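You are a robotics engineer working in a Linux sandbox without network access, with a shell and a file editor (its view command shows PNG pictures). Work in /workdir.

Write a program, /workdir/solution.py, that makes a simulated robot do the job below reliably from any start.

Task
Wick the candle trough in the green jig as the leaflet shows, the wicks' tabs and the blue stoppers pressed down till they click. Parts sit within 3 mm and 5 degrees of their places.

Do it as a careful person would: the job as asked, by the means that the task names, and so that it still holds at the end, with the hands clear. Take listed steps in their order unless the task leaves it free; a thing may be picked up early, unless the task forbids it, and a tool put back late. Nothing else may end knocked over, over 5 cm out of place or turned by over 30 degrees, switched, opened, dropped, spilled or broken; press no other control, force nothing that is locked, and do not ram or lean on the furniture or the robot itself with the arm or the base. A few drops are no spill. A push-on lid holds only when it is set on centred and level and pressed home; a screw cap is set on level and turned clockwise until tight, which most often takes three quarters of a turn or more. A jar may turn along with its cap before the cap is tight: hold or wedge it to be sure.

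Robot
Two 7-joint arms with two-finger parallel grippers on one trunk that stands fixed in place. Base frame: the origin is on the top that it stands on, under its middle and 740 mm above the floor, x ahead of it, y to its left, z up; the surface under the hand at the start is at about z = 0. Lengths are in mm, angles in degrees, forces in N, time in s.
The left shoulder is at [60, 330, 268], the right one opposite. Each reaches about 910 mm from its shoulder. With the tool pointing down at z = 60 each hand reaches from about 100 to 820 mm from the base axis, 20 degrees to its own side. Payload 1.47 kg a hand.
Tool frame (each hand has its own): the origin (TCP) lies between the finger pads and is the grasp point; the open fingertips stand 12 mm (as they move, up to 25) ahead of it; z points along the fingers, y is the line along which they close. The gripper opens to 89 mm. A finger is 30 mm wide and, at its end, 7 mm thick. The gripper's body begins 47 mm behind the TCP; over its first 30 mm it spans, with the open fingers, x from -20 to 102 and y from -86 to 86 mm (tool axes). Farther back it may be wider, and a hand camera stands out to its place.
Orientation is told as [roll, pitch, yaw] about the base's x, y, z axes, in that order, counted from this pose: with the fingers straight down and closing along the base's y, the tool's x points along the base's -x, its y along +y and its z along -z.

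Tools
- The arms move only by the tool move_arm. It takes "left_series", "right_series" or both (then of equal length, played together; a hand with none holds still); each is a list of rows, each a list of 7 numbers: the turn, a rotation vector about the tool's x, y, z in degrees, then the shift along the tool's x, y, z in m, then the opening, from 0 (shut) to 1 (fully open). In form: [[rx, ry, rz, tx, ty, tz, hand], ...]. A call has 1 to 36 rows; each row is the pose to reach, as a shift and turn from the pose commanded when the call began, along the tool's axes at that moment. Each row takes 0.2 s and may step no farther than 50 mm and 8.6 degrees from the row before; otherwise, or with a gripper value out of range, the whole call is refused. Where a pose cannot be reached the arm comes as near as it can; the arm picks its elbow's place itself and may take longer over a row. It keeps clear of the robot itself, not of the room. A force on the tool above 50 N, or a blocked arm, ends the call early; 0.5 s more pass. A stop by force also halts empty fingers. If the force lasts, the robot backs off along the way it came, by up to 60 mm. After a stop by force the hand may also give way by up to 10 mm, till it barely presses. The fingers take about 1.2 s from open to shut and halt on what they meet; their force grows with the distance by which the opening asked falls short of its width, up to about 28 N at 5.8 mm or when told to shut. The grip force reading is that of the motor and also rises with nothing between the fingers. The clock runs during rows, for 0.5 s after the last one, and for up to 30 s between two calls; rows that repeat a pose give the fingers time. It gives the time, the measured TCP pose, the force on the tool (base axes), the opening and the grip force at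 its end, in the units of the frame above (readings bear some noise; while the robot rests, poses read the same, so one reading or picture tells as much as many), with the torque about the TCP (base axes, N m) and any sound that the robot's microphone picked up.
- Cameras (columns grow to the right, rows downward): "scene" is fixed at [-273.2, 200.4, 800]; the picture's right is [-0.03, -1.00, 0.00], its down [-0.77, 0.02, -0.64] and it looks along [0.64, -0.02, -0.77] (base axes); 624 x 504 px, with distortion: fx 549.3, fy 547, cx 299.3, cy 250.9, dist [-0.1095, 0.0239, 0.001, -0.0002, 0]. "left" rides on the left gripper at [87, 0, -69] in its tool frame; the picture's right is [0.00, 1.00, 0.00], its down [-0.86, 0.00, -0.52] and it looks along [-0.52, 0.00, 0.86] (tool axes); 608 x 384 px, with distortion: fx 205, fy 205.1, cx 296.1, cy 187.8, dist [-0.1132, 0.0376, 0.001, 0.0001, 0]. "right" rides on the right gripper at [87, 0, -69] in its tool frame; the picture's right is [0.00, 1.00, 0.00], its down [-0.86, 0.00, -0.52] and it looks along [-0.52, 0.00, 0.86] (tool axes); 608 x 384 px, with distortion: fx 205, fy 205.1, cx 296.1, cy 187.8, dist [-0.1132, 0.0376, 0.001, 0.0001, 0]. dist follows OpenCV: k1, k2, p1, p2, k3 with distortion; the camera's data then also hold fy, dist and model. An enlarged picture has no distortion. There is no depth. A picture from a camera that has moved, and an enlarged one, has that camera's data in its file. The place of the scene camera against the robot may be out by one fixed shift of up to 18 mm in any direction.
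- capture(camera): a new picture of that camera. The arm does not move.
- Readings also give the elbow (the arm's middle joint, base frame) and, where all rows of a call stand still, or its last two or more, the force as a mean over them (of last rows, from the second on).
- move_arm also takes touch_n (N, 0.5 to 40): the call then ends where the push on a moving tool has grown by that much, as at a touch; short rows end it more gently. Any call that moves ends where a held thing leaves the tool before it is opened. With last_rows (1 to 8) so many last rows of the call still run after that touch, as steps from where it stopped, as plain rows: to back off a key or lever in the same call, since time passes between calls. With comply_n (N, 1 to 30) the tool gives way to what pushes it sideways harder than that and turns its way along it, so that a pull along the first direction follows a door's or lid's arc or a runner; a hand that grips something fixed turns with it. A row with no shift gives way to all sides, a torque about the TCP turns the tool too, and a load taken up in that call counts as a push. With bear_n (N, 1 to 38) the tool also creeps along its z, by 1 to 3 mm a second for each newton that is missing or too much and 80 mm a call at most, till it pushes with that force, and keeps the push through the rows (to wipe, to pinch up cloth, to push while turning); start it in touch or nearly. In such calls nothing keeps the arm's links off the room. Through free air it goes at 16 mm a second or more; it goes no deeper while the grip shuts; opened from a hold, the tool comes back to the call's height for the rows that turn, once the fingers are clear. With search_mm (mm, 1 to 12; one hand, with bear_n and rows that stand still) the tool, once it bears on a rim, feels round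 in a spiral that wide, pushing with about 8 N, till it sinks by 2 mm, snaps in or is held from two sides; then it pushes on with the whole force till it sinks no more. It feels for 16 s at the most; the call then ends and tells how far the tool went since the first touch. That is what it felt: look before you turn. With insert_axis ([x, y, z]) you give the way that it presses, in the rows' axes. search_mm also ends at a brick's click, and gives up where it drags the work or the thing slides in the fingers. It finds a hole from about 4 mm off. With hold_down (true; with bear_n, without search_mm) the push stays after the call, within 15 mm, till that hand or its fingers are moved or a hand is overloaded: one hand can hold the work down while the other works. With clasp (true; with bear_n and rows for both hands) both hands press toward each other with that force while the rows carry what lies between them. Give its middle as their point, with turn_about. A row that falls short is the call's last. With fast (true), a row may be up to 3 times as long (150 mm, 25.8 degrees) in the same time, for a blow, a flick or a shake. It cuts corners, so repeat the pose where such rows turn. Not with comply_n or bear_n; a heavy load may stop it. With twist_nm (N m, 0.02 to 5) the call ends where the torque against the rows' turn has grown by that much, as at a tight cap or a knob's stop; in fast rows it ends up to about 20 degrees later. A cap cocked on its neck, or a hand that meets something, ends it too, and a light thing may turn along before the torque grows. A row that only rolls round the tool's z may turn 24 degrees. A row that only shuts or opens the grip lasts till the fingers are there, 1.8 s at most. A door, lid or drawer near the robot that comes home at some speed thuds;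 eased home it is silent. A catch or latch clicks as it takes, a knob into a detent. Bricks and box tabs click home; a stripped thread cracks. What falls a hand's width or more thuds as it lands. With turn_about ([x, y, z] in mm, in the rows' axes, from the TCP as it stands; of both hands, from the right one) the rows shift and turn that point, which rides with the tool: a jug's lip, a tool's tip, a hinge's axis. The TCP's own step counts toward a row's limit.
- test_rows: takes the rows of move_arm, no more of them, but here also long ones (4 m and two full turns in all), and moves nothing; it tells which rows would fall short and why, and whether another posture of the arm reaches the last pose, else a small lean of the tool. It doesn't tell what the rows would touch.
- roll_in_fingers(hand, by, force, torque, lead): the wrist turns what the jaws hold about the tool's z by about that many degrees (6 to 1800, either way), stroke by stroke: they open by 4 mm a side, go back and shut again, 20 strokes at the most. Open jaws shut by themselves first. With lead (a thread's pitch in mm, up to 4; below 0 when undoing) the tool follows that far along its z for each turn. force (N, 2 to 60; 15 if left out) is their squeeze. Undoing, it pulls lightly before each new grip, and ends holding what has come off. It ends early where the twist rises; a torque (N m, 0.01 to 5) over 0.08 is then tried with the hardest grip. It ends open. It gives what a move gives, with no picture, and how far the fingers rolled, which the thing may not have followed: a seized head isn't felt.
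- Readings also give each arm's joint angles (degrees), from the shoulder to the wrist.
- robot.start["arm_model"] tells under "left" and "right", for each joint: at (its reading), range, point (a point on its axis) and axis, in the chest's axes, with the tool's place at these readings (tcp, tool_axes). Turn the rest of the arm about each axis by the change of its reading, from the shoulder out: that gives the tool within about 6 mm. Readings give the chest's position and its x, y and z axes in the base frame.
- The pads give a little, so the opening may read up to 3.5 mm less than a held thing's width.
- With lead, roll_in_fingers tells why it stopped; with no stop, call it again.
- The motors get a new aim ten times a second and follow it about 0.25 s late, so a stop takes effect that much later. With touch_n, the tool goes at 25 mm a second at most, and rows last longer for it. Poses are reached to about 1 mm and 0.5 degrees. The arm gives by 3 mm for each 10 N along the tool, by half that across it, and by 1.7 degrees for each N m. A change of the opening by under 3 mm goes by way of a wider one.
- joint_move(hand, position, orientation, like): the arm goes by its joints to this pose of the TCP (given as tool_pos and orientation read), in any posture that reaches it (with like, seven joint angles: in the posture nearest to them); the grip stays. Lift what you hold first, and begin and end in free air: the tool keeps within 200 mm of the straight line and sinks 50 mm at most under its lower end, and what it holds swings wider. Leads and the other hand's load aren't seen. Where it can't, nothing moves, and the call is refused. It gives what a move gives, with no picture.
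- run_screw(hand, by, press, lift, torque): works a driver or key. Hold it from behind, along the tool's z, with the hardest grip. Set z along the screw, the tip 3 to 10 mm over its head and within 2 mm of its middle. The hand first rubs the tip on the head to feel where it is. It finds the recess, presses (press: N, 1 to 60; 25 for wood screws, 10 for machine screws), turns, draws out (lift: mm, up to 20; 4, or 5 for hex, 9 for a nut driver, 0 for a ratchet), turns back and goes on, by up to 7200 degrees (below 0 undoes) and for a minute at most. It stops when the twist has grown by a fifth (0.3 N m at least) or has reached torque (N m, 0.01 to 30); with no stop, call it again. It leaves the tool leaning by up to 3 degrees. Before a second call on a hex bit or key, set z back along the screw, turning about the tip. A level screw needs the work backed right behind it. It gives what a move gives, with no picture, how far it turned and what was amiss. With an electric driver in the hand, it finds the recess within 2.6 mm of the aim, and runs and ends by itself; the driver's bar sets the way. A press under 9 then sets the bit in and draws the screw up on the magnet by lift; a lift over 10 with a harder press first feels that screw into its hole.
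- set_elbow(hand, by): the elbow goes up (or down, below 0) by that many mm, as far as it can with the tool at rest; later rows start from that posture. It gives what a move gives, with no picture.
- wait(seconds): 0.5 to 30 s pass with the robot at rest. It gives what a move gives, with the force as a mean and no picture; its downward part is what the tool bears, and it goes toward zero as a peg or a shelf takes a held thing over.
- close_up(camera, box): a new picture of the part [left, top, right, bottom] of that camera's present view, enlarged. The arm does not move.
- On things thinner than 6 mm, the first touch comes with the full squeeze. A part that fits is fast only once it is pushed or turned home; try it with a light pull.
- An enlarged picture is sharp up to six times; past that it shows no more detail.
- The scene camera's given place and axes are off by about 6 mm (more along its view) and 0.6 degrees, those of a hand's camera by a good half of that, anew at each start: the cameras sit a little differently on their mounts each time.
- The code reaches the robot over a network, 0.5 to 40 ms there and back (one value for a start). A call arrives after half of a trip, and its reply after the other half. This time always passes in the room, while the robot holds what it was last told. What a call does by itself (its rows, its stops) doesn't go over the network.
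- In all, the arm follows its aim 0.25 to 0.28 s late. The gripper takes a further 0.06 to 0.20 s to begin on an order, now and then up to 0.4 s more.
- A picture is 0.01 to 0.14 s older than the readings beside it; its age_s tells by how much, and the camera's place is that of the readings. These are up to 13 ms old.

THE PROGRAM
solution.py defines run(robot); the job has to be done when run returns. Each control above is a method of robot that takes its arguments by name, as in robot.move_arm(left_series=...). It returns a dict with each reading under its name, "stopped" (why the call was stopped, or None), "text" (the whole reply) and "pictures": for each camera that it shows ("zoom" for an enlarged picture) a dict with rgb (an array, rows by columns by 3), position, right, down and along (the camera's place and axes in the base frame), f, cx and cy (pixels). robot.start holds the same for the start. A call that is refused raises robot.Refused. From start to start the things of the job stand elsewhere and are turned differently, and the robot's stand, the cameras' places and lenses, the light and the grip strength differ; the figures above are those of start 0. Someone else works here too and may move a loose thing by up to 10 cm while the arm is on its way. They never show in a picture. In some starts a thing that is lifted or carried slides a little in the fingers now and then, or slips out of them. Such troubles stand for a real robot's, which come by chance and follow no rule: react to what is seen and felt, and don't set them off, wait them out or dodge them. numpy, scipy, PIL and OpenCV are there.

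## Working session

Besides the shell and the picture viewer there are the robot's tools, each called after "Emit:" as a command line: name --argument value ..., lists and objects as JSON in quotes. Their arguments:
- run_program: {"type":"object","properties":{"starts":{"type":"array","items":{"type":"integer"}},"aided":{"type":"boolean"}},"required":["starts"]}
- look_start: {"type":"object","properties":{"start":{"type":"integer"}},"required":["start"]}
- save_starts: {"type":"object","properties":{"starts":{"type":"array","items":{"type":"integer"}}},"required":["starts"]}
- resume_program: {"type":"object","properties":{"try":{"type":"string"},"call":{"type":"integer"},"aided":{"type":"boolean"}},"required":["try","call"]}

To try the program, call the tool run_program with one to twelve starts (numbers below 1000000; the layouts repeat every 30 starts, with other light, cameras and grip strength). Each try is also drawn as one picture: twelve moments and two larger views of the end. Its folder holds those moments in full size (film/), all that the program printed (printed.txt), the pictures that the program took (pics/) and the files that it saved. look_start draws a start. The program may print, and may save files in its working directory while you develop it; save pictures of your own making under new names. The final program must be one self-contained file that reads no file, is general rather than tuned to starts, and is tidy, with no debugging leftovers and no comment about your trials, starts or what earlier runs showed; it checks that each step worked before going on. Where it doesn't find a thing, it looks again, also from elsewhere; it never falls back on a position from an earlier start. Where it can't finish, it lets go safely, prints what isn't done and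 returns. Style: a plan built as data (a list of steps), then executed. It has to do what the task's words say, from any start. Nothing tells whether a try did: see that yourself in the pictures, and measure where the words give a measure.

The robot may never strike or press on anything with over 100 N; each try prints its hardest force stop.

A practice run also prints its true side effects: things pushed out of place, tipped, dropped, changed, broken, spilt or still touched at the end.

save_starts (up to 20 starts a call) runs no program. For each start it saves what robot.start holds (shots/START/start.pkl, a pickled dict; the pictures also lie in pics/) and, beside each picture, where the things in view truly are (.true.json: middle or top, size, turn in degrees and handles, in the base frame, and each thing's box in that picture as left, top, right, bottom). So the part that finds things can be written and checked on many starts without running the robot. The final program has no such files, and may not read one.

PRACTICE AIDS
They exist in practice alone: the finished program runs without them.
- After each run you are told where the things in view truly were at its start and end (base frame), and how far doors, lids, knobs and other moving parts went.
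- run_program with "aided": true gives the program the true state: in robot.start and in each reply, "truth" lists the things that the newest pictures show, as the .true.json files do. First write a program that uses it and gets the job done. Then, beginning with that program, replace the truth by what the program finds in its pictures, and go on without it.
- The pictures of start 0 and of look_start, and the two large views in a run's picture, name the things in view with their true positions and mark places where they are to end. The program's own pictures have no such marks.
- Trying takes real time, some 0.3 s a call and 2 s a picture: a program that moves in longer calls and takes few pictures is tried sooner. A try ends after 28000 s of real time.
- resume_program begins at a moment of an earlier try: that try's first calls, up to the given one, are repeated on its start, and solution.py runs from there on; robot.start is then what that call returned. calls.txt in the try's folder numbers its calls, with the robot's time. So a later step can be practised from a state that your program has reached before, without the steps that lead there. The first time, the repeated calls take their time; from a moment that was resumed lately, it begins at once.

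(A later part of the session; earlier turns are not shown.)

```bash
cd /workdir && cat parts/p3_search.py parts/p4_fit.py
```

```text
# ---------------------------------------------------------------- rough search on the bench

CELL = 4.0
GRID = np.stack(np.meshgrid(np.arange(-600, 1150, CELL), np.arange(-1000, 1000, CELL), indexing="ij"), -1)


def slab(colour, length, width, heights, gap):
    """Patches that describe a block of one colour with bare wood around it."""
    body = [(0, 0, length - 6, width - 6)]
    rim = [(0, side * (width / 2 + gap), length, 12) for side in (-1, 1)]
    ends = [(side * (length / 2 + gap), 0, 12, width) for side in (-1, 1)]
    inside = [(colour, z, 0.6 / len(heights), body) for z in heights]
    return inside + [(colour, heights[-1], -0.25, rim), (colour, heights[-1], -0.15, ends)]


# Patches are (colour, height, weight, rectangles as x, y, length, width); a negative weight asks for wood.
PATTERNS = {
    "jig": slab("green", 259, 89, (0, 12), 30),
    "trough": slab("purple", 180, 56, (0, 44), 30),
    "bar": slab("pale", 230, 22, (20,), 16),
    "holder": slab("tan", 140, 44, (14,), 16),
    "leaflet": [("pale", 12, 0.25, [(0, -88, 410, 8)]), ("pale", 130, 0.15, [(0, -5, 410, 8)]),
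                ("green", 52, 0.3, [(-22, -60, 120, 16), (130, -60, 125, 16)]), ("pale", 0, -0.3, [(0, -110, 410, 12)]),
                ("pale", 0, -0.2, [(-232, -76, 28, 20), (232, -76, 28, 20)])],
}


class Survey:
    """Several pictures laid onto the bench, to search for things by their colour and size."""

    def __init__(self, views, hiding=()):
        self.views, self.planes = views, {}
        self.open = [view.sight(hiding) == FAR for view in views]

    def votes(self, colour, z):
        """How many pictures show this colour at each cell of the plane at height z."""
        if z not in self.planes:
            points = np.dstack([GRID, np.full(GRID.shape[:2], z)])
            self.planes[z] = [np.where(depth[..., None] > 20, pixels, -9).astype("f4")
                              for pixels, depth in (view.project(points) for view in self.views)]
        return sum(sample(view.colours[colour] * free, pixels)
                   for view, free, pixels in zip(self.views, self.open, self.planes[z]))

    def evidence(self, colour, z):
        """From 1 where all pictures show the colour to -1 where all show bare wood."""
        yes, no = self.votes(colour, z), self.votes("wood", z)
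        return (yes - no) / (yes + no + 0.3)

    def bench(self):
        """The pose and the half sizes of the bench top that the robot stands on."""
        wood = cv2.morphologyEx((self.votes("wood", 0) > 0.8).astype("u1"), cv2.MORPH_OPEN, np.ones((5, 5), "u1"))
        _, labels = cv2.connectedComponents(cv2.dilate(wood, np.ones((15, 15), "u1")))
        near = labels[(norm(GRID - (250, 0), axis=2) < 450) & (wood > 0)]
        if not near.size:
            raise Trouble("the bench is not in view")
        middle, size, yaw = cv2.minAreaRect(GRID[(labels == np.bincount(near).argmax()) & (wood > 0)].astype("f4"))
        return flat(*middle, yaw=yaw), np.array(size) / 2 + CELL

    def find(self, patches, allowed, count=1, turns=180):
        """The best places of a pattern, each as (score, pose)."""
        maps = [self.evidence(colour, z).astype("f4") for colour, z, _, _ in patches]
        middle = np.argwhere(allowed).mean(0)
        side = int(2 * norm(np.argwhere(allowed) - middle, axis=1).max()) + 130
        best, best_yaw = np.full(allowed.shape, -1.0), np.zeros(allowed.shape)
        for yaw in np.arange(0, turns, 4.0):
            warp = cv2.getRotationMatrix2D(middle[::-1], -yaw, 1)
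            warp[:, 2] += side / 2 - middle[::-1]
            score = np.zeros((side, side), "f4")
            for evidence, (_, _, weight, shapes) in zip(maps, patches):
                turned = cv2.warpAffine(evidence, warp, (side, side))
                for x, y, length, width in shapes:
                    mean = cv2.blur(turned, (int(width / CELL) | 1, int(length / CELL) | 1))
                    score += weight / len(shapes) * np.roll(mean, (-round(x / CELL), -round(y / CELL)), (0, 1))
            score = cv2.warpAffine(score, warp, allowed.shape[::-1], flags=cv2.INTER_LINEAR | cv2.WARP_INVERSE_MAP)
            best_yaw[score > best] = yaw
            best = np.maximum(best, score)
        best[~allowed] = -1
        found = []
        for _ in range(count):
            cell = np.unravel_index(best.argmax(), best.shape)
            found.append((best[cell], flat(*GRID[cell], yaw=best_yaw[cell])))
            best[within(found[-1][1], (110, 35))] = -1
        return found


def within(place, half):
    """The cells of the grid that lie in a rectangle."""
    return (abs((GRID - place[:2, 3]) @ place[:2, :2]) < half).all(2)


# ---------------------------------------------------------------- fine fit of outlines

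def rounded(length, width, radius, z):
    """The outline of a rectangle with round corners."""
    arc = ring(radius, z)[1::2]
    return arc + np.sign(arc) * (length / 2 - radius, width / 2 - radius, 0)


def turned_part(*profile, x=0.0):
    """The hull of a round part, from pairs of radius and height."""
    return np.vstack([ring(radius, z, x) for radius, z in profile])


SEATS = (-55, 0, 55)  # where the rings, the wicks and the bar's holes lie along the jig
SLOTS = (-45, 0, 45)  # where the parts stand along their holders
PLATE_TOP, RING_FLOOR, POCKET_FLOOR, BAR_TOP, WICK_LENGTH = 12.0, 17.0, 58.0, 66.0, 90.0
WICK_TOP = RING_FLOOR + WICK_LENGTH
POSTS = [box((side * 92, side * 125.5), (-24, 24), (12, 68)) for side in (-1, 1)]
GUIDES = [box((a * 52, a * 72), (b * 28.5, b * 40), (12, 22)) for a in (-1, 1) for b in (-1, 1)]
EARS = [box((side * 128, side * 152), (-14, 14), (0, 9)) for side in (-1, 1)]
TAB, STEM = turned_part((9.4, 0.1), (9.4, 0.6)), turned_part((1.25, 9), (1.25, WICK_LENGTH))
STOPPER = turned_part((7.5, 0), (7.5, 12), (6.5, 13))
SPIGOT = turned_part((3.2, -5), (3.8, 0))

# A shape is a list of layers (colour, convex parts, parts that hide them), with its origin in the middle of its foot.
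# The colour None stands for any edge, a leading minus for a hole in that colour.
SHAPES = {
    "jig": [("green", [box((-129.5, 129.5), (-44.5, 44.5), (0, 11.7)), *POSTS], GUIDES + EARS)],
    "trough": [("purple", [np.vstack([rounded(178, 54, 7, 0), rounded(180, 56, 8, 1.5),
                                      rounded(180, 56, 8, 44.5), rounded(178, 54, 7, 46)])], [])],
    "bar": [("pale", [box((-115, 115), (-11, 11), (0, 8))], []), ("-pale", [ring(4.3, 7.5, x) for x in SEATS], [])],
    "wick": [(None, [TAB], [STEM]), ("bright", [STEM], [])],
    "tip": [(None, [turned_part((1.25, -9), (1.25, 0))], [turned_part((1.25, -30), (1.25, -8))]),
            ("bright", [ring(1.25, 0)], [])],
    "stopper": [("blue", [STOPPER, SPIGOT], [])],
    "wick holder": [("tan", [box((-70, 70), (-24, 24), (0, 14))], [])],
    "pockets": [("-tan", [ring(10.2, 14, x) for x in SLOTS], [])],
    "stopper holder": [("tan", [box((-70, 70), (-20, 20), (0, 14))], [])],
    "leaflet": [("pale", [np.vstack([box((-210, 210), (-96, 96), (0,)), box((-210, 210), (90,), (265,))])], [])],
}


def bodies(name, place):
    """The convex parts of a thing where it stands."""
    return [moved(place, part) for part in SHAPES[name][0][1] + SHAPES[name][0][2]]


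def outline(view, place, layer, sight):
    """Points on the visible outline of a layer, in its own frame, with their outward normals in the picture."""
    colour, parts, blockers = layer
    points, ahead = [], []
    for part in parts:
        local = moved(inv(view.camera) @ place, part)
        rays = (local[:, :2] / np.maximum(local[:, 2:], 5)).astype("f4")
        corners = part[cv2.convexHull(rays, returnPoints=False)[:, 0]]
        steps = np.roll(corners, -1, 0) - corners
        lengths = norm(steps, axis=1)
        marks = np.linspace(0, lengths.sum(), 602)[1:-1]
        edge = np.searchsorted(np.cumsum(lengths), marks)
        tangents = steps[edge] / lengths[edge, None]
        points.append(corners[edge] + (marks - np.cumsum(lengths)[edge] + lengths[edge])[:, None] * tangents)
        ahead.append(points[-1] + lengths.sum() / 601 * tangents)
    points = np.vstack(points)
    pixels, depth = view.project(moved(place, points))
    steps = view.project(moved(place, np.vstack(ahead)))[0] - pixels
    lengths = norm(steps, axis=1) + 1e-9
    normals = steps[:, ::-1] * (1, -1) / lengths[:, None]
    ranges = norm(moved(place, points) - view.camera[:3, 3], axis=1)
    free = depth > 5
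    for side in (-3, 3):
        free &= sample(sight, (pixels + side * normals)[None])[0] > ranges
    if len(parts + blockers) > 1:
        own = view.cover([moved(place, part) for part in parts + blockers])
        free &= sample(own, (pixels + 3 * normals)[None])[0] > 0.8 * FAR
    run = np.cumsum(lengths * free)
    keep = np.diff(run // np.clip(run[-1] / 200, 2, 7), prepend=0) > 0
    return points[keep], normals[keep] * (-1 if colour and colour[0] == "-" else 1)


def edge_strength(view, colour, pixels, normals):
    """How much the picture looks like a layer's edge at pixels (n, k, 2) with normals (n, 2), from 0 to 1."""
    normals = normals[:, None]
    inner, outer = (sample(view.rgb, pixels + by * normals) for by in (-0.8, 0.8))
    change = inner[..., 2] - outer[..., 2] if colour == "bright" else abs(inner - outer).mean(2)
    contrast = np.maximum(change, 0) / (inner.mean(2) + outer.mean(2) + 40)
    strength = contrast / (contrast + 0.04) * (np.minimum(inner.max(2), outer.max(2)) > 0)
    if colour in (None, "bright"):
        return strength
    inner, outer, beyond = (sample(view.colours[colour.lstrip("-")], pixels + by * normals) for by in (-2.5, 2.5, 6))
    return strength * ramp(inner - np.maximum(outer, beyond * (colour[0] != "-")), -0.05, 0.6)


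def find_edges(view, place, shape, sight, reach, jointly):
    """Outline points, their normals, the pixels of the edges found within reach (mm) and the strength of those."""
    layers = [(layer[0], *outline(view, place, layer, sight)) for layer in shape]
    layers = [(colour, points, normals, view.project(moved(place, points))[0])
              for colour, points, normals in layers if len(points)]
    if not layers:
        return np.zeros((0, 3)), np.zeros((0, 2)), np.zeros((0, 2)), np.zeros(0)
    points, normals, pixels = (np.vstack([layer[i] for layer in layers]) for i in (1, 2, 3))
    span = max(2.5, reach * view.focal[0] / np.median(view.project(moved(place, points))[1]))
    if jointly:
        steps = np.linspace(-span, span, min(61, int(span * 1.3) | 1))
        shifts = np.dstack(np.meshgrid(steps, steps)).reshape(1, -1, 2)
        total = sum(edge_strength(view, colour, at[:, None] + shifts, out).sum(0) for colour, _, out, at in layers)
        best = (total * (1 - 0.1 * norm(shifts[0], axis=1) / span)).argmax()
        return points, normals, pixels + shifts[0, best], np.full(len(points), 0.5)
    steps = np.arange(-span, span + 0.1, 0.25 if span < 12 else 0.5)
    strength = np.vstack([edge_strength(view, colour, at[:, None] + steps[:, None] * out[:, None], out)
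                          for colour, _, out, at in layers])
    peak = (strength * (1 - 0.25 * abs(steps) / span)).argmax(1)
    height = strength[np.arange(len(peak)), peak]
    mass = np.maximum(strength - 0.75 * height[:, None], 0) * (abs(steps - steps[peak, None]) < 2) + 1e-9
    offset = mass @ steps / mass.sum(1)
    return points, normals, pixels + offset[:, None] * normals, height


FLAT = (20, 20, 0, 0, 0, 10)  # how far a thing that lies flat may be from a guess: shifts, then turns
CAMERA_PLAY = (4, 4, 5, 0.5, 0.5, 0.5)
BLOOM = 0.15  # how much larger or smaller than it is a thing may look


def fit(shape, guess, views, play=FLAT, reach=12.0, hiding=(), pivot=None, calibrate=False):
    """The pose at which a shape's outline matches the views, and the share of the outline that was seen to match.

    play is about the axes of pivot. With calibrate, how the views' camera sits is fitted as well.
    """
    pivot = guess if pivot is None else pivot
    spread = np.r_[play, CAMERA_PLAY if calibrate else np.zeros(6), BLOOM]
    free = np.nonzero(spread)[0]
    sights = [view.sight(hiding) for view in views]

    def unpack(values):
        values = values * spread
        return pivot @ pose(values[:3], values[3:6]) @ inv(pivot) @ guess, pose(values[6:9], values[9:12])

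    def misfit(values):
        place, fix = unpack(values)
        errors = []
        for view, (points, normals, found, _) in zip(views, edges):
            pixels, depth = view.project(moved(place, points), view.mount @ fix if calibrate else None)
            errors.append(((pixels - found) * normals).sum(1) + values[12] * BLOOM * view.focal[0] / depth)
        return np.concatenate(errors)

    values = np.zeros(13)
    for stage, span in enumerate([reach, *(s for s in (8, 5, 3, 2) if s < reach), 1.2, 0.8, 0.6]):
        edges = [find_edges(view, unpack(values)[0], shape, sight, span, stage == 0) for view, sight in zip(views, sights)]
        strength = np.concatenate([edge[3] for edge in edges])
        if len(strength) < 12:
            return guess, 0.0
        for _ in range(4):
            errors = misfit(values)
            slopes = np.column_stack([(misfit(values + 1e-3 * np.eye(13)[i]) - errors) / 1e-3 for i in free])
            scale = max(0.7, 1.5 * np.median(abs(errors[strength >= min(0.15, strength.max())])))
            weights = ramp(strength, 0.08, 0.45) / (1 + (errors / scale) ** 2) / (3 * scale ** 2)
            values[free] -= np.linalg.solve(slopes.T @ (weights[:, None] * slopes) + np.eye(len(free)),
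                                            slopes.T @ (weights * errors) + values[free])
        if calibrate:
            views[0].eye.fix = unpack(values)[1]
    return unpack(values)[0], float(np.mean((strength > 0.2) & (abs(misfit(values)) < 1.5)))
```

```bash
cd /workdir && cat parts/p5_chain.py parts/p6_hand.py
```

```text
# ---------------------------------------------------------------- kinematics and free space

Space = namedtuple("Space", "large small")  # solids to keep well away from, and solids that the fingers work among


def solid(place, half, radius=0.0):
    """An obstacle: a box with these half sizes, padded by radius."""
    return inv(place).astype("f4"), np.array(half, "f4"), radius


def distance(solids, points):
    """How far points are from the nearest solid."""
    least = np.full(points.shape[:-1], 1e3, "f4")
    for to_local, half, radius in solids:
        x, y, z = (abs(points @ to_local[i, :3] + to_local[i, 3]) - half[i] for i in range(3))
        outside = np.sqrt(np.maximum(x, 0) ** 2 + np.maximum(y, 0) ** 2 + np.maximum(z, 0) ** 2)
        least = np.minimum(least, outside + np.minimum(np.maximum(np.maximum(x, y), z), 0) - radius)
    return least


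# The robot's fixed parts: the mast with its foot, plate and head, and the feet of the arms.
STAND = [solid(flat(z=0), (0, 0, 10), 50), solid(flat(z=60), (0, 0, 10), 40), solid(flat(-11, 0, 105), (86, 24, 8), 3),
         solid(pose((-92, 0, 490), (0, -13.7, 0)), (0, 0, 390), 21), solid(flat(-170, 0, 930), (60, 100, 60), 40),
         solid(flat(60, 330), (0, 0, 150), 58), solid(flat(60, -330), (0, 0, 150), 58)]

# Balls that fill the links of an upright arm: link, ahead of its foot, towards the mast, height, radius.
LINK_BALLS = np.array([
    (1, 0, 0, 210, 52), (1, 0, 0, 268, 54), (1, 0, 60, 268, 56),
    (2, 0, 72, 285, 54), (2, 0, 72, 345, 54), (2, 0, 35, 385, 54), (2, 0, 0, 400, 52), (2, 0, 0, 450, 50),
    (3, 12, 25, 500, 50), (3, 12, -25, 500, 50), (3, 52, 55, 561, 50), (3, 52, 0, 561, 48), (3, 52, -55, 561, 50),
    (4, 20, 45, 620, 48), (4, 20, -45, 620, 48), (4, -15, 20, 670, 48), (4, -15, -20, 670, 48), (4, -25, 0, 730, 46),
    (5, -25, 0, 780, 44), (5, -25, 25, 840, 38), (5, -25, -25, 840, 38), (5, -25, 35, 900, 42), (5, -25, -35, 900, 42),
    (6, -65, 0, 903, 44), (6, -101, 0, 903, 44), (6, -101, 0, 945, 43), (6, -101, 0, 985, 42)], float)


def fingertip(opening):
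    """How far the fingertips stand ahead of the tool point."""
    return np.sqrt(55 ** 2 - (opening / 2 - 8.7) ** 2) - 30


def finger_parts(opening):
    """The convex parts of the gripper that its own camera sees, in the tool frame."""
    tip, gap = fingertip(opening), opening / 2
    parts = [box((-28, 28), (-52, 52), (-47, -75))]
    for side in (-1, 1):
        parts += [box((-15.5, 15.5), (side * gap, side * (gap + 7.5)), (tip + 0.5, tip - 40)),
                  box((-15.5, 15.5), (side * (gap + 5), side * (gap + 15)), (tip - 10, tip - 45)),
                  box((-19, 19), (side * (gap + 4), side * (60 + 0.6 * gap)), (tip - 33, -75))]
    return parts


def hand_balls(opening):
    """Balls (x, y, z, radius in the tool frame) that fill the gripper and its camera."""
    tip, gap = fingertip(opening), opening / 2
    balls = [(0, 0, -72, 29), (0, 0, -100, 33), (-40, 0, -88, 22), (-40, 0, -108, 22),
             (94, 0, -84, 22), (52, 0, -114, 11), (70, 0, -102, 11)]
    for side in (-1, 1):
        balls += [(0, side * 25, -72, 29), (0, side * 22, -100, 33), (0, side * 14, -128, 39), (0, side * 16, -162, 39),
                  (0, side * (gap + 16), tip - 45, 16), (0, side * (44 + 0.6 * gap), tip - 72, 17)]
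        balls += [(x, side * (gap + 6), tip - back, 7) for x in (-8, 8) for back in (7, 22)]
    return np.array(balls, float)


class Chain:
    """One arm's kinematics and rough shape."""

    def __init__(self, start, side):
        model, chest = start["arm_model"][side], np.array(start["chest position"], float)
        self.home, self.limits = np.array(model["at"], float), np.array(model["range"], float)
        self.points = np.array(model["point"], float) + chest
        self.axes = np.array(model["axis"], float) / norm(model["axis"], axis=1, keepdims=True)
        self.cross = np.cross(np.eye(3), self.axes[:, None])
        self.tool = pose(np.array(model["tcp"]) + chest)
        self.tool[:3, :3] = Rotation.from_matrix(np.array(model["tool_axes"]).T).as_matrix()
        self.foot = self.points[0] * (1, 1, 0)
        self.link = LINK_BALLS[:, 0].astype(int)
        upright = LINK_BALLS[:, 1:4] * (1, -np.sign(self.foot[1]), 1) + self.foot
        back = inv(self.links(np.zeros((1, 7)))[0, self.link])
        self.centres = np.einsum("kij,kj->ki", back[:, :3, :3], upright) + back[:, :3, 3]
        self.random = np.random.default_rng(0)

    def links(self, joints):
        """How each link has moved from its home posture; joints is (n, 7)."""
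        angle = np.radians(joints - self.home)[..., None, None]
        step = np.tile(np.eye(4), (len(joints), 7, 1, 1))
        step[..., :3, :3] += np.sin(angle) * self.cross + (1 - np.cos(angle)) * (self.cross @ self.cross)
        step[..., :3, 3] = self.points - np.einsum("nkij,kj->nki", step[..., :3, :3], self.points)
        links = [np.tile(np.eye(4), (len(joints), 1, 1))]
        for joint in range(7):
            links.append(links[-1] @ step[:, joint])
        return np.stack(links, 1)

    def forward(self, joints):
        return self.links(np.atleast_2d(joints))[:, 7] @ self.tool

    def solve(self, goals, joints, rounds=20):
        """Joint angles near the given ones for tool poses, and whether they reach them."""
        joints = np.array(joints, float)
        for _ in range(rounds):
            links = self.links(joints)
            tool = links[:, 7] @ self.tool
            axes = np.einsum("nkij,kj->nki", links[:, :7, :3, :3], self.axes)
            points = np.einsum("nkij,kj->nki", links[:, :7, :3, :3], self.points) + links[:, :7, :3, 3]
            turn = goals[..., :3, :3] @ tool[:, :3, :3].transpose(0, 2, 1)
            spin = (turn - turn.transpose(0, 2, 1))[:, (2, 0, 1), (1, 2, 0)] / 2
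            angle = np.arctan2(norm(spin, axis=1), (np.trace(turn, axis1=1, axis2=2) - 1) / 2)
            error = np.hstack([(goals[..., :3, 3] - tool[:, :3, 3]) / 300,
                               spin * (angle / (norm(spin, axis=1) + 1e-12))[:, None]])
            slopes = np.concatenate([np.cross(axes, tool[:, None, :3, 3] - points) / 300, axes], 2)
            normal = slopes.transpose(0, 2, 1) @ slopes + 1e-3 * np.eye(6)
            change = np.degrees(slopes @ np.linalg.solve(normal, error[..., None]))[..., 0]
            joints += change / np.maximum(1, abs(change).max(1, keepdims=True) / 35)
        return joints, norm(error, axis=1) < 2e-3

    def slack(self, joints):
        return np.minimum(joints - self.limits[:, 0], self.limits[:, 1] - joints)

    def balls(self, joints, hand):
        """The centres and radii of the balls of the links, then of the hand."""
        links = self.links(np.atleast_2d(joints))
        own, tool = links[:, self.link], links[:, 7] @ self.tool
        arm = np.einsum("nkij,kj->nki", own[..., :3, :3], self.centres) + own[..., :3, 3]
        tip = hand[:, :3] @ tool[:, :3, :3].transpose(0, 2, 1) + tool[:, None, :3, 3]
        return np.hstack([arm, tip]).astype("f4"), np.r_[LINK_BALLS[:, 4], hand[:, 3]].astype("f4")

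    def room(self, joints, hand, space):
        """How near the arm comes to large things and to itself (n), and each of its balls to small things (n, k)."""
        centres, radii = self.balls(joints, hand)
        link = np.r_[self.link, np.full(len(hand), 7)]
        large = distance(space.large, centres) - radii
        large[:, link == 1] = 1e3
        large[:, link > 2] = np.minimum(large, distance(STAND, centres) - radii)[:, link > 2]
        a, b = np.nonzero((link[:, None] >= link + 3) & (link[:, None] >= 5))
        own = norm(centres[:, a] - centres[:, b], axis=2) - radii[a] - radii[b]
        return np.minimum(large.min(1), own.min(1)), distance(space.small, centres[:, link > 3]) - radii[link > 3]

    def clearance(self, joints, hand, space):
        large, small = self.room(joints, hand, space)
        return np.minimum(large, small.min(1))

    def postures(self, tracks, hand, space, now):
        """For tracks (n, k) of tool poses, the cost and the joint angles (n, k, 7) of the best posture for each."""
        swings = np.array([-75, -35, 0, 35, 75])
        goals = np.repeat(tracks, len(swings), 0)
        wrist = goals[:, 0, :3, 3] - 246 * goals[:, 0, :3, 2] - self.foot
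        bearing = np.degrees(np.arctan2(wrist[:, 1], wrist[:, 0])) * self.axes[0, 2]
        swing = np.tile(swings, len(tracks))
        joints = np.tile([0.0, -15, 0, 115, 0, 80, 0], (len(goals), 1))
        joints[:, 0], joints[:, 2] = bearing + swing, -swing
        joints, good = self.solve(goals[:, 0], joints, 25)
        path = [(joints + 180) % 360 - 180]
        for k in range(1, tracks.shape[1]):
            joints, reached = self.solve(goals[:, k], path[-1], 6)
            path.append(joints)
            good &= reached
        path = np.stack(path, 1)
        slack = self.slack(path).min(1)
        good &= slack.min(1) > 4
        cost = np.where(good, 0.0, np.inf)
        if good.any():
            large, small = self.room(path[good].reshape(-1, 7), hand, space)
            large, small = large.reshape(good.sum(), -1).min(1), small.reshape(good.sum(), path.shape[1], -1).min(1)
            cost[good] = np.where((large > 4) & (small.min(1) > 0), 0.04 * np.maximum(0, 40 - large) ** 2, np.inf)
            cost[good] += 0.2 * np.maximum(0, 10 - small).sum(1)
        cost += (np.maximum(0, 20 - slack).sum(1) + np.maximum(0, 20 - abs(path[:, :, 5])).max(1)
                 + abs(path[:, 0, [2, 4]]) @ (0.06, 0.04))
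        if now is not None:
            cost += 0.04 * abs(path[:, 0] - now).sum(1)
        cost = cost.reshape(len(tracks), -1)
        return cost.min(1), path.reshape(cost.shape + path.shape[1:])[np.arange(len(cost)), cost.argmin(1)]

    def route(self, start, goal, hand, space):
        """Postures from start to goal between which the joints can go straight."""
        ends = np.array([start, goal])
        need = min(15, self.clearance(ends, hand, space).min() - 2)
        lifted = [self.solve(raised(self.forward(ends), by), ends, 10)[0] for by in (30, 70, 130, 220)]
        share = self.random.random((600, 1))
        spread = self.random.normal(size=(600, 7)) * self.random.choice([8, 20, 40], (600, 1))
        between = np.vstack([*lifted, start + share * (goal - start) + spread])
        tools = self.forward(between)
        between = between[(self.slack(between).min(1) > 4) & (tools[:, 2, 2] < -0.4)]
        nodes = np.vstack([ends, between[self.clearance(between, hand, space) > need + 5][:200]])
        places = self.forward(nodes)[:, :3, 3]
        weights = norm(nodes[:, None] - nodes, axis=2) + 0.4 * norm(places[:, None] - places, axis=2) + 10
        checked = set()
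        for _ in range(1500):
            lengths, before = dijkstra(weights, indices=1, return_predecessors=True)
            if np.isinf(lengths[0]):
                break
            path = [0]
            while path[-1] != 1:
                path.append(before[path[-1]])
            for a, b in zip(path, path[1:]):
                if (a, b) not in checked:
                    line = np.linspace(nodes[a], nodes[b], 2 + int(abs(nodes[a] - nodes[b])[:6].max() / 2
                                                                   + abs(nodes[a] - nodes[b])[6] / 8))
                    if self.clearance(line, hand, space).min() < need or self.forward(line)[:, 2, 2].max() > -0.1:
                        weights[a, b] = weights[b, a] = 0
                        break
                    checked.add((a, b))
            else:
                return nodes[path]
        raise Trouble("no free way for the arm")


# ---------------------------------------------------------------- one hand

FULL_OPENING = 89.0
BALL = np.vstack([ring(np.cos(a), np.sin(a))[::4] for a in np.radians([-70, -35, 0, 35, 70])])


class Slipped(Trouble):
    """The held thing has left the fingers."""


class Hand:
    """Moves one arm, keeps track of its commanded pose and takes its pictures."""

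    def __init__(self, cell, side):
        self.cell, self.robot, self.side = cell, cell.robot, side
        self.chain = Chain(self.robot.start, side)
        self.note(self.robot.start)
        self.aim, self.opening, self.load = self.tool, FULL_OPENING, None
        picture = self.robot.start["pictures"][side]
        camera = pose(picture["position"])
        camera[:3, :3] = Rotation.from_matrix(np.transpose([picture[k] for k in ("right", "down", "along")])).as_matrix()
        self.eye, self.mount = Eye(), inv(self.tool) @ camera
        self.lens = View(picture, self.eye, camera)

    def note(self, reply):
        turn = Rotation.from_euler("xyz", reply[self.side + "_orientation"], degrees=True).as_rotvec(degrees=True)
        self.tool = pose(reply[self.side + "_tool_pos"], turn) @ FINGERS_DOWN
        self.joints = np.array(reply[self.side + "_joint angles"], float)
        self.width, self.force = reply[self.side + "_gripper_width"], np.array(reply[self.side + "_force"])

    def call(self, control, **arguments):
        """Runs one of the robot's controls and says why it stopped, if it did."""
        reply = control(**arguments)
        for hand in self.cell.hands:
            hand.note(reply)
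        self.cell.sounds += re.findall("snap|pop", "".join(re.findall("^heard.*", reply["text"], re.MULTILINE)))
        if self.load and ("left the tool" in (reply["stopped"] or "") or self.width < self.load.kind.width / 2 - 0.2):
            self.aim = self.tool
            self.load.place, self.load.state = self.tool @ self.load.in_hand, "lost"
            name, self.load = self.load.name, None
            raise Slipped(f"the {name} left the fingers")
        return reply["stopped"]

    def rows(self, goal, step):
        """Rows along the straight way to goal that ease into it."""
        change = inv(self.aim) @ goal
        length = max(norm(change[:3, 3]), 4 * norm(turn_of(change)), 1e-6)
        left, stride = [0.0], min(1.0, step)
        while left[-1] + stride < length:
            left.append(left[-1] + stride)
            stride = min(2 * stride, step)
        whole = np.r_[turn_of(change), change[:3, 3] / 1000]
        return [[*(whole * (1 - rest / length)).tolist(), self.opening / FULL_OPENING] for rest in left[::-1]]

    def glide(self, goal, step=25.0, touch=None, give=False):
        """Goes straight to goal by up to step mm a row; true if a push of touch N ended that early."""
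        start = self.aim
        step = max(step, max(apart(start, goal), 4 * norm(turn_of(inv(start) @ goal))) / 30)
        options = {"touch_n": touch} if touch else {}
        stopped = self.call(self.robot.move_arm, **{self.side + "_series": self.rows(goal, step)}, **options)
        if stopped and "as was asked" in stopped:
            way, change = goal[:3, 3] - start[:3, 3], inv(start) @ goal
            share = np.clip((self.tool - start)[:3, 3] @ way / max(way @ way, 1e-6), 0, 1)
            self.aim = start @ pose(share * change[:3, 3], share * turn_of(change))
            return True
        if stopped or apart(self.tool, goal) > (12 if touch or give else 6):
            self.aim = self.tool
            raise Trouble(f"the {self.side} hand did not get where it was sent ({stopped or 'out of reach'})")
        self.aim = goal
        return False

    def settle(self, goal):
        """Nudges the hand till it reads as right over goal, since the joints stick and slip by a millimetre."""
        for count in range(8):
            error = (goal - self.tool)[:2, 3]
            if norm(error) < 0.35:
                return
            lead = np.clip((self.aim - goal)[:2, 3] + 0.6 * error, -1, 1)
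            self.glide(flat(*lead, 0.3 * (count % 2)) @ goal, 2, give=True)

    def rise(self, height, step=25.0):
        """Goes straight up to that height, unless it is there already."""
        if height > self.aim[2, 3]:
            self.glide(raised(self.aim, height - self.aim[2, 3]), step)

    def can_glide(self, *goals):
        """Whether the arm, as it stands, can go straight through these poses."""
        changes = [inv(self.aim) @ goal for goal in goals]
        rows = [[*turn_of(c).tolist(), *(c[:3, 3] / 1000).tolist(), self.opening / FULL_OPENING] for c in changes]
        return "fall short" not in " ".join(self.robot.test_rows(**{self.side + "_series": rows}))

    def grip(self, opening):
        self.opening = opening
        self.call(self.robot.move_arm, **{self.side + "_series": [[0, 0, 0, 0, 0, 0, opening / FULL_OPENING]]})

    def balls(self):
        """The balls of the hand and of what it holds."""
        balls = hand_balls(self.width)
        if self.load:
            own = np.array(self.load.kind.balls, float)
            balls = np.vstack([balls, np.column_stack([moved(self.load.in_hand, own[:, :3]), own[:, 3]])])
        return balls

    def travel(self, joints):
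        """Goes to a posture along a free way, in short hops so that the robot keeps to that way."""
        route = self.chain.route(self.joints, joints, self.balls(), self.cell.space(self))
        for start, end in zip(route, route[1:]):
            hops = 1 + int(max(abs(end - start)[:6].max() / 40, abs(end - start)[6] / 120))
            for posture in np.linspace(start, end, hops + 1)[1:]:
                goal = self.chain.forward(posture)[0]
                angles = Rotation.from_matrix((goal @ FINGERS_DOWN)[:3, :3]).as_euler("xyz", degrees=True)
                try:
                    stopped = self.call(self.robot.joint_move, hand=self.side, position=goal[:3, 3].tolist(),
                                        orientation=angles.tolist(), like=posture.tolist())
                except self.robot.Refused as refusal:
                    raise Trouble(f"the {self.side} arm's move was refused: {refusal}") from None
                self.aim = self.tool if stopped else goal
                if stopped:
                    raise Trouble(f"the {self.side} arm was stopped: {stopped}")

    def reach(self, tracks, extra=0.0, balls=None, usable=None):
        """Goes to the start of the best of some tracks and returns its index."""
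        balls = hand_balls(self.opening) if balls is None else balls
        cost, joints = self.chain.postures(np.array(tracks), balls, self.cell.space(self), self.joints)
        cost, reason = cost + extra, f"the {self.side} hand can't get there"
        for index in np.argsort(cost)[:5]:
            if np.isinf(cost[index]):
                break
            try:
                self.travel(joints[index, 0])
            except Slipped:
                raise
            except Trouble as trouble:
                reason = str(trouble)
                continue
            if len(tracks[index]) == 1 or self.can_glide(*tracks[index][1:]):
                return index
        raise Trouble(reason)

    def look(self, points=None):
        """A picture from where the hand is: enlarged round some points, or the whole view."""
        self.call(self.robot.wait, seconds=1.0)
        low, high = np.zeros(2), self.lens.size
        if points is not None:
            pixels = self.lens.project(points, self.tool @ self.mount @ self.eye.fix)[0]
            size = np.clip(np.ptp(pixels, axis=0) + 12, self.lens.size / 6, self.lens.size)
            low = np.clip((pixels.min(0) + pixels.max(0) - size) / 2, 0, self.lens.size - size)
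            high = low + size
        if ((high - low) / self.lens.size).max() > 0.6:
            picture = self.robot.capture(camera=self.side)["pictures"][self.side]
        else:
            box_ = [int(value) for value in (*low, *high)]
            picture = self.robot.close_up(camera=self.side, box=box_)["pictures"]["zoom"]
        return View(picture, self.eye, self.tool @ self.mount, self.robot_parts())

    def robot_parts(self):
        """The convex parts of the robot that may show in this hand's picture."""
        parts = [moved(self.tool, part) for part in finger_parts(self.width)]
        parts += [moved(inv(to_local), (box(*zip(-half, half))[:, None] + radius * BALL).reshape(-1, 3))
                  for to_local, half, radius in STAND]
        for hand in self.cell.hands:
            centres, radii = hand.chain.balls(hand.joints, hand_balls(hand.width))
            count = 13 if hand is self else len(radii)
            parts += [centre + radius * BALL for centre, radius in zip(centres[0, :count], radii)]
        return parts
```

```bash
cd /workdir && cat parts/p7_cell.py parts/p8_take.py parts/p9_recover.py
```

```text
# ---------------------------------------------------------------- the things and where they are

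# width: between the fingers; opening: to take it; release: to let it go; floor: height of the fingertips over its foot;
# turns: in how many steps it may be turned; balls: x, y, z, radius that fill it.
Kind = namedtuple("Kind", "width height opening release floor turns balls")
KINDS = {
    "trough": Kind(56, 46, 84, 70, 14, 2, [(x, 0, 23, 34) for x in (-66, -33, 0, 33, 66)]),
    "wick": Kind(2.5, WICK_LENGTH, 24, 16, 66, 12, [(0, 0, 4, 10), (0, 0, 25, 4), (0, 0, 45, 4)]),
    "bar": Kind(22, 8, 46, 30, -4, 2, [(x, 0, 4, 12) for x in np.linspace(-105, 105, 13)]),
    "stopper": Kind(15, 13, 34, 24, 2, 12, [(0, 0, 4, 10)]),
}


class Thing:
    """state is "loose", "held", "lost" or "seated"."""

    def __init__(self, name, place, holder=None):
        self.name, self.place, self.holder, self.state = name, place, holder, "loose"
        self.kind, self.shape, self.in_hand = KINDS.get(name), SHAPES[name], None

    def bodies(self):
        return bodies(self.name, self.place)

    def solids(self):
        parts = self.shape[0][1] + self.shape[0][2]
        return [solid(self.place @ pose((part.min(0) + part.max(0)) / 2), np.ptp(part, axis=0) / 2) for part in parts]

    def corners(self, margin):
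        """The corners of a box round it, in its own frame."""
        points = np.vstack(self.shape[0][1] + self.shape[0][2])
        return box(*zip(points.min(0) - (margin, margin, 0), points.max(0) + (margin, margin, 0)))

    def surroundings(self, margin):
        return moved(self.place, self.corners(margin))


class Cell:
    """The robot's hands and what is known of the bench."""

    def __init__(self, robot):
        self.robot, self.things, self.walls, self.sounds, self.active = robot, [], [], [], None
        self.hands = [Hand(self, side) for side in ("left", "right")]

    def all(self, name, *states):
        return [thing for thing in self.things if thing.name == name and (not states or thing.state in states)]

    def one(self, name):
        return self.all(name)[0]

    def shift(self, thing, place):
        """Notes a thing's new place; what stands in it goes along."""
        place = max((place, place @ flat(yaw=180)), key=lambda each: each[:3, 0] @ thing.place[:3, 0])
        for each in self.things:
            if each.holder is thing:
                each.place = place @ inv(thing.place) @ each.place
        thing.place = place

    def space(self, hand, alone=False):
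        """The obstacles for a hand; the other arm is among them unless alone."""
        face = self.one("leaflet").place @ pose((0, -96, 0), (55, 0, 0))
        large = [*self.walls, solid(face @ flat(0, 162, -75), (215, 162, 75), 8)]
        if not alone:
            other = self.hands[hand is self.hands[0]]
            centres, radii = other.chain.balls(other.joints, hand_balls(other.width))
            large += [solid(pose(centre), (0, 0, 0), radius + 5) for centre, radius in zip(centres[0], radii)
                      if radius > 15]
        small = [solid(flat(z=-500), (3000, 3000, 500))]
        small += [part for thing in self.things if thing.state in ("loose", "seated") and thing.name != "leaflet"
                  for part in thing.solids()]
        return Space(large, small)

    def hiding(self, *names):
        """The parts of those things that may hide another."""
        return [part for name in names for thing in self.all(name, "loose", "seated") for part in thing.bodies()]

    def survey(self):
        """Raises both hands, tips their cameras towards the robot and finds everything roughly."""
        views = []
        for change in (flat(z=-60), flat(z=-246) @ pose(turn=(0, 45, 0)) @ flat(z=246)):
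            shares = np.linspace(0, 1, 9)[1:]
            pivot = flat(z=-246) if norm(turn_of(change)) else np.eye(4)
            swing = inv(pivot) @ change @ pivot
            steps = [pivot @ pose(k * swing[:3, 3], k * turn_of(swing)) @ inv(pivot) for k in shares]
            rows = [[*turn_of(step).tolist(), *(step[:3, 3] / 1000).tolist(), 1.0] for step in steps]
            self.hands[0].call(self.robot.move_arm, left_series=rows, right_series=rows)
            views += [hand.look() for hand in self.hands]
        for hand in self.hands:
            hand.aim = hand.tool
            hand.eye.tune(np.vstack([view.rgb for view in views if view.eye is hand.eye]))
        for view in views:
            view.classify()
        self.map_bench(Survey(views))
        survey = Survey(views, self.hiding("leaflet"))
        for name in ("jig", "trough", "bar"):
            place = survey.find(PATTERNS[name], self.bench_top(20))[0][1]
            self.things.append(Thing(name, raised(place, 12 if name == "bar" else 0)))
        places = [place for _, place in survey.find(PATTERNS["holder"], self.bench_top(20), 2)]
        blue = survey.votes("blue", 22)
        places.sort(key=lambda place: blue[within(place, (65, 20))].sum())
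        for name, height, place in zip(("wick", "stopper"), (6, 14), places):
            holder = Thing(name + " holder", place)
            self.things += [holder] + [Thing(name, place @ flat(x, 0, height), holder) for x in SLOTS]

    def map_bench(self, survey):
        """Finds the bench top, the walls that stand at its sides, and the leaflet."""
        self.bench, self.half = survey.bench()
        wall, seen = survey.votes("wall", 0), survey.votes(None, 0)
        for turn, (ahead, across) in zip((0, 90, 180, 270), (self.half, self.half[::-1]) * 2):
            edge = self.bench @ flat(yaw=turn) @ flat(ahead)
            strip = within(edge @ flat(110), (80, across))
            if wall[strip].sum() >= 0.6 * seen[strip].sum():
                self.walls.append(solid(edge @ flat(500), (500, 3000, 3000)))
        place = survey.find(PATTERNS["leaflet"], self.bench_top(70), turns=360)[0][1]
        self.things.append(Thing("leaflet", place))

    def bench_top(self, margin):
        return within(self.bench, self.half - margin)

    def in_sight(self, hand, tools, point):
        """Whether the hand's camera, at these tool poses, would see a point past the mast and the leaflet."""
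        cameras = (np.array(tools) @ hand.mount)[:, None, :3, 3]
        rays = point + np.linspace(0.05, 1, 20)[:, None] * (cameras - point)
        return distance(STAND + self.space(hand, True).large, rays).min(1) > 6

    def use(self, hand):
        """Makes a hand the working one: the other steps aside, and its camera is calibrated on the jig."""
        if self.active is not hand:
            self.park(self.hands[hand is self.hands[0]])
            self.active = hand
        if not hand.eye.calibrated:
            self.calibrate(hand)

    def park(self, hand):
        """Draws an arm up and away from the work."""
        chain, balls = hand.chain, hand.balls()
        postures = np.array([[turn, lean, 0, bend, 0, 90, hand.joints[6]] for turn in range(-150, 151, 15)
                             for lean, bend in ((-45, 130), (-40, 105), (-30, 70), (-15, 45))], float)
        work = np.array([thing.place[:3, 3] + z * UP for thing in self.things if thing.kind for z in (200, 450)]
                        + [self.one("jig").place[:3, 3] + z * UP for z in (200, 450)])
        centres = chain.balls(postures, balls)[0]
        away = norm(centres[:, 13:, None] - work, axis=3).min((1, 2))
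        spread = norm((centres - chain.foot)[..., :2], axis=2).max(1)
        free = chain.clearance(postures, balls, self.space(hand))
        score = np.minimum(away, 380) + 4 * np.minimum(free, 50) - 0.4 * spread
        score -= 0.3 * abs(postures - hand.joints).sum(1)
        for index in np.argsort(-score)[:6]:
            try:
                if free[index] > 15:
                    return hand.travel(postures[index])
            except Trouble:
                continue

    def lookouts(self, hand, point, away, yaws, tilts=(0, 20)):
        """Tool poses from which the hand's camera sees a point from that far away, clear of the fingers."""
        seen = hand.mount[:3, 3] + away * np.array([-0.26, 0, 0.966])
        tools = [flat(*point, yaw) @ pose(turn=(0, tilt, 0)) @ FINGERS_DOWN @ pose(-seen)
                 for yaw in yaws for tilt in tilts]
        return [[tool] for tool, free in zip(tools, self.in_sight(hand, tools, point)) if free]

    def visit(self, hand, point, away, yaws, tilts=(0, 20)):
        """Brings the camera to the best lookout; false if there is none."""
        tracks = self.lookouts(hand, point, away, yaws, tilts)
        try:
            return bool(tracks) and hand.reach(tracks) >= 0
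        except Slipped:
            raise
        except Trouble:
            return False

    def calibrate(self, hand):
        """Views the jig from all round, which tells both where it is and how the camera sits."""
        jig, views = self.one("jig"), []
        hand.grip(FULL_OPENING)
        for count, yaw in enumerate(yaw_of(hand.aim @ FINGERS_DOWN) + np.arange(0, 360, 60)):
            away, tilts = (280, (15, 25)) if count % 2 else (205, (0, -10))
            point, near = jig.place[:3, 3] + 20 * UP, yaw + np.array([0, -20, 20])
            if self.visit(hand, point, away, near, tilts) or self.visit(hand, point, away + 60, near, (0, 20, 40)):
                views.append(hand.look(jig.surroundings(10)))
        hiding = self.hiding("trough", "bar", "leaflet")
        place, match = fit(jig.shape, jig.place, views, reach=16, hiding=hiding, calibrate=True) if views else (0, 0)
        if len(views) < 3 or match < 0.5:
            hand.eye.fix = np.eye(4)
            raise Trouble(f"the {hand.side} camera can't make out the jig")
        jig.place, hand.eye.calibrated = place, True


# ---------------------------------------------------------------- taking a part

TILTS = (0, -15, 15, -30, 30)
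LIFT = 115.0  # a part is taken from this far above
CLEAR = 128.0  # the height of a part's foot at which it passes over the wicks
STEADY = (2, 0.7, 0.15, 0.2, 0.3, 0.2)  # how well a held part's pose is known: along the pads, across them, up
SLIDING = (0.6, 0.7, 6, 0.3, 3, 0.3)  # and how it may sink and swing between the pads


def grasp(thing, yaw, tilt):
    """The tool's pose on a part, in the part's frame; a tilted finger takes it nearer to its lower corner."""
    side = 1 if tilt >= 0 else -1
    corner = flat(side * 15 * (1 - min(abs(tilt), 45) / 45) ** 1.5, 0, max(thing.kind.floor, 2 - thing.place[2, 3]))
    tips = flat(side * 15, 0, -fingertip(thing.kind.width))
    return flat(yaw=yaw) @ corner @ pose(turn=(0, tilt, 0)) @ FINGERS_DOWN @ tips


def spins(kind):
    return np.linspace(0, 360, kind.turns, endpoint=False)


def track(tool, height, end=0.0):
    return [raised(tool, height), raised(tool, height / 2), raised(tool, end)]


def set_tracks(thing, seat, in_hand):
    """The tool's tracks down to each of the ways in which a part can sit in its seat."""
    return [track(seat @ flat(yaw=yaw) @ inv(in_hand), CLEAR - seat[2, 3], 7) for yaw in spins(thing.kind)]


def pick_tracks(cell, hand, thing, tilt):
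    """The tool's tracks down to a part, and an added cost for those from which the camera would not see it."""
    tracks = [track(thing.place @ grasp(thing, yaw, tilt), LIFT) for yaw in spins(thing.kind)]
    return tracks, np.where(cell.in_sight(hand, [poses[0] for poses in tracks], thing.place[:3, 3] + 8 * UP), 0, 60)


def choose(cell, thing, seat, barred):
    """The hand and the tilt that suit both taking a part and seating it."""
    kind, best = thing.kind, (np.inf, None, None)
    for tilt, hand in itertools.product(TILTS, cell.hands):
        cost = 1.2 * abs(tilt) + 12 * (hand is not cell.active) + 12 * (not hand.eye.calibrated)
        cost += barred.get((hand.side, tilt), 0)
        if cost < best[0]:
            space, (tracks, extra) = cell.space(hand, alone=True), pick_tracks(cell, hand, thing, tilt)
            cost += (hand.chain.postures(np.array(tracks), hand_balls(kind.opening), space, None)[0] + extra).min()
        if cost < best[0]:
            tracks = set_tracks(thing, seat, inv(grasp(thing, 0, tilt)))
            cost += hand.chain.postures(np.array(tracks), hand_balls(kind.release), space, None)[0].min()
        if cost < best[0]:
            best = cost, hand, tilt
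    if best[1] is None:
        raise Trouble(f"no hand can take the {thing.name} and seat it")
    return best[1:]


def measure(cell, thing, views, reach):
    """Updates the place of a loose part, and of its holder, from views; false if it is not there."""
    holder = thing.holder
    if holder and thing.name == "wick":
        place, match = fit(SHAPES["pockets"], holder.place, views, reach=reach, hiding=cell.hiding("wick"))
        place = place @ inv(holder.place) @ thing.place
        match = min(match, fit(thing.shape, place, views, (1, 1, 0, 0, 0, 0), 2.5)[1])
    else:
        place, match = fit(thing.shape, thing.place, views, reach=reach, pivot=flat(*thing.place[:3, 3]))
    if match < 0.45 or apart(place, thing.place) > 1.5 * reach:
        return False
    if holder:
        cell.shift(holder, place @ inv(thing.place) @ holder.place)
    thing.place = place
    return True


def confirm(cell, hand, thing, reach):
    """Looks whether a loose part still is within reach (mm) of where it was."""
    view = hand.look(np.vstack([each.surroundings(reach) for each in (thing, thing.holder) if each]))
    if not measure(cell, thing, [view], reach):
        thing.state = "lost"
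        raise Trouble(f"the {thing.name} is not where it was")


def pick(cell, hand, thing, tilt):
    """Takes a loose part, looking at it all the way down, and lifts it."""
    kind = thing.kind
    hand.grip(kind.opening)
    tracks, extra = pick_tracks(cell, hand, thing, tilt)
    hold = inv(thing.place) @ tracks[hand.reach(tracks, extra)][-1]
    confirm(cell, hand, thing, 16)
    hand.glide(raised(thing.place @ hold, kind.height - kind.floor + 12))
    confirm(cell, hand, thing, 4)
    if hand.glide(thing.place @ hold, touch=5):
        raise Trouble(f"the fingers met something on the way to the {thing.name}")
    confirm(cell, hand, thing, 3)
    hand.grip(0)
    if abs(hand.width - kind.width + 0.5) > 1.2 + kind.width / 10:
        raise Trouble(f"the fingers did not close on the {thing.name}")
    thing.in_hand = inv(hand.tool) @ thing.place
    thing.in_hand[1, 3] = 0
    hand.load, thing.state, thing.holder = thing, "held", None
    hand.glide(raised(hand.aim, 100))


def check_hold(hand):
    """Looks how the part lies in the fingers now; returns the picture."""
    thing = hand.load
    thing.place = hand.tool @ thing.in_hand
    view = hand.look(np.vstack([thing.surroundings(8), thing.place[:3, 3] - 30 * UP]))
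    expected = hand.tool @ thing.in_hand
    pads = flat(*moved(hand.tool, (0, 0, 18)), yaw_of(hand.tool))
    place, match = fit(thing.shape, expected, [view], STEADY, 3, pivot=pads)
    if match < 0.75 or abs((inv(pads) @ (place - expected))[0, 3]) > 1.1:
        slid, better = fit(thing.shape, expected, [view], SLIDING, 10, pivot=pads)
        place, match = (slid, better) if better > match - 0.05 else (place, match)
    thing.place = place if match > 0.45 else expected
    thing.in_hand = inv(hand.tool) @ thing.place
    return view


# ---------------------------------------------------------------- finding a part again

ANYHOW = (10, 10, 10, 10, 10, 10)


def look_round(cell, hand, middle, span):
    """Pictures of the bench within span of a point, slanting in from up to four sides."""
    views = []
    for yaw in yaw_of(hand.aim @ FINGERS_DOWN) + np.array([0, 90, 180, 270]):
        yaws = yaw + np.array([0, -25, 25])
        if cell.visit(hand, middle, 150 + span, yaws, (-25, -12)) or cell.visit(hand, middle, 200 + span, yaws, (0, 25)):
            views.append(hand.look(middle + box((-span, span), (-span, span), (0,))))
    return views


def find_flat(cell, thing, views, middle, span):
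    """Looks for the trough or the bar, or for the holder of a part; true if the part is then in view."""
    target = thing.holder or thing
    near = cell.bench_top(0) & (norm(GRID - middle[:2], axis=2) < 1.5 * span)
    for _, place in Survey(views, cell.hiding("leaflet")).find(PATTERNS[target.name.split()[-1]], near, 2):
        if thing.holder:
            place, match = fit(target.shape, place, views, reach=14)
        else:
            place, match = fit(target.shape, raised(place, 6), views, ANYHOW, 16)
        if match > 0.55:
            cell.shift(target, place)
            return not thing.holder or measure(cell, thing, views, 3)
    return False


def search(cell, hand, thing):
    """Looks for a lost part round where it was last, then farther and farther out."""
    middle = thing.place[:3, 3] * (1, 1, 0)
    for span in (110, 220):
        views = look_round(cell, hand, middle, span)
        if (thing.holder or thing.kind.turns == 2) and find_flat(cell, thing, views, middle, span):
            thing.state = "loose"
            return
    raise SystemError(f"the {thing.name} is nowhere to be seen")
```

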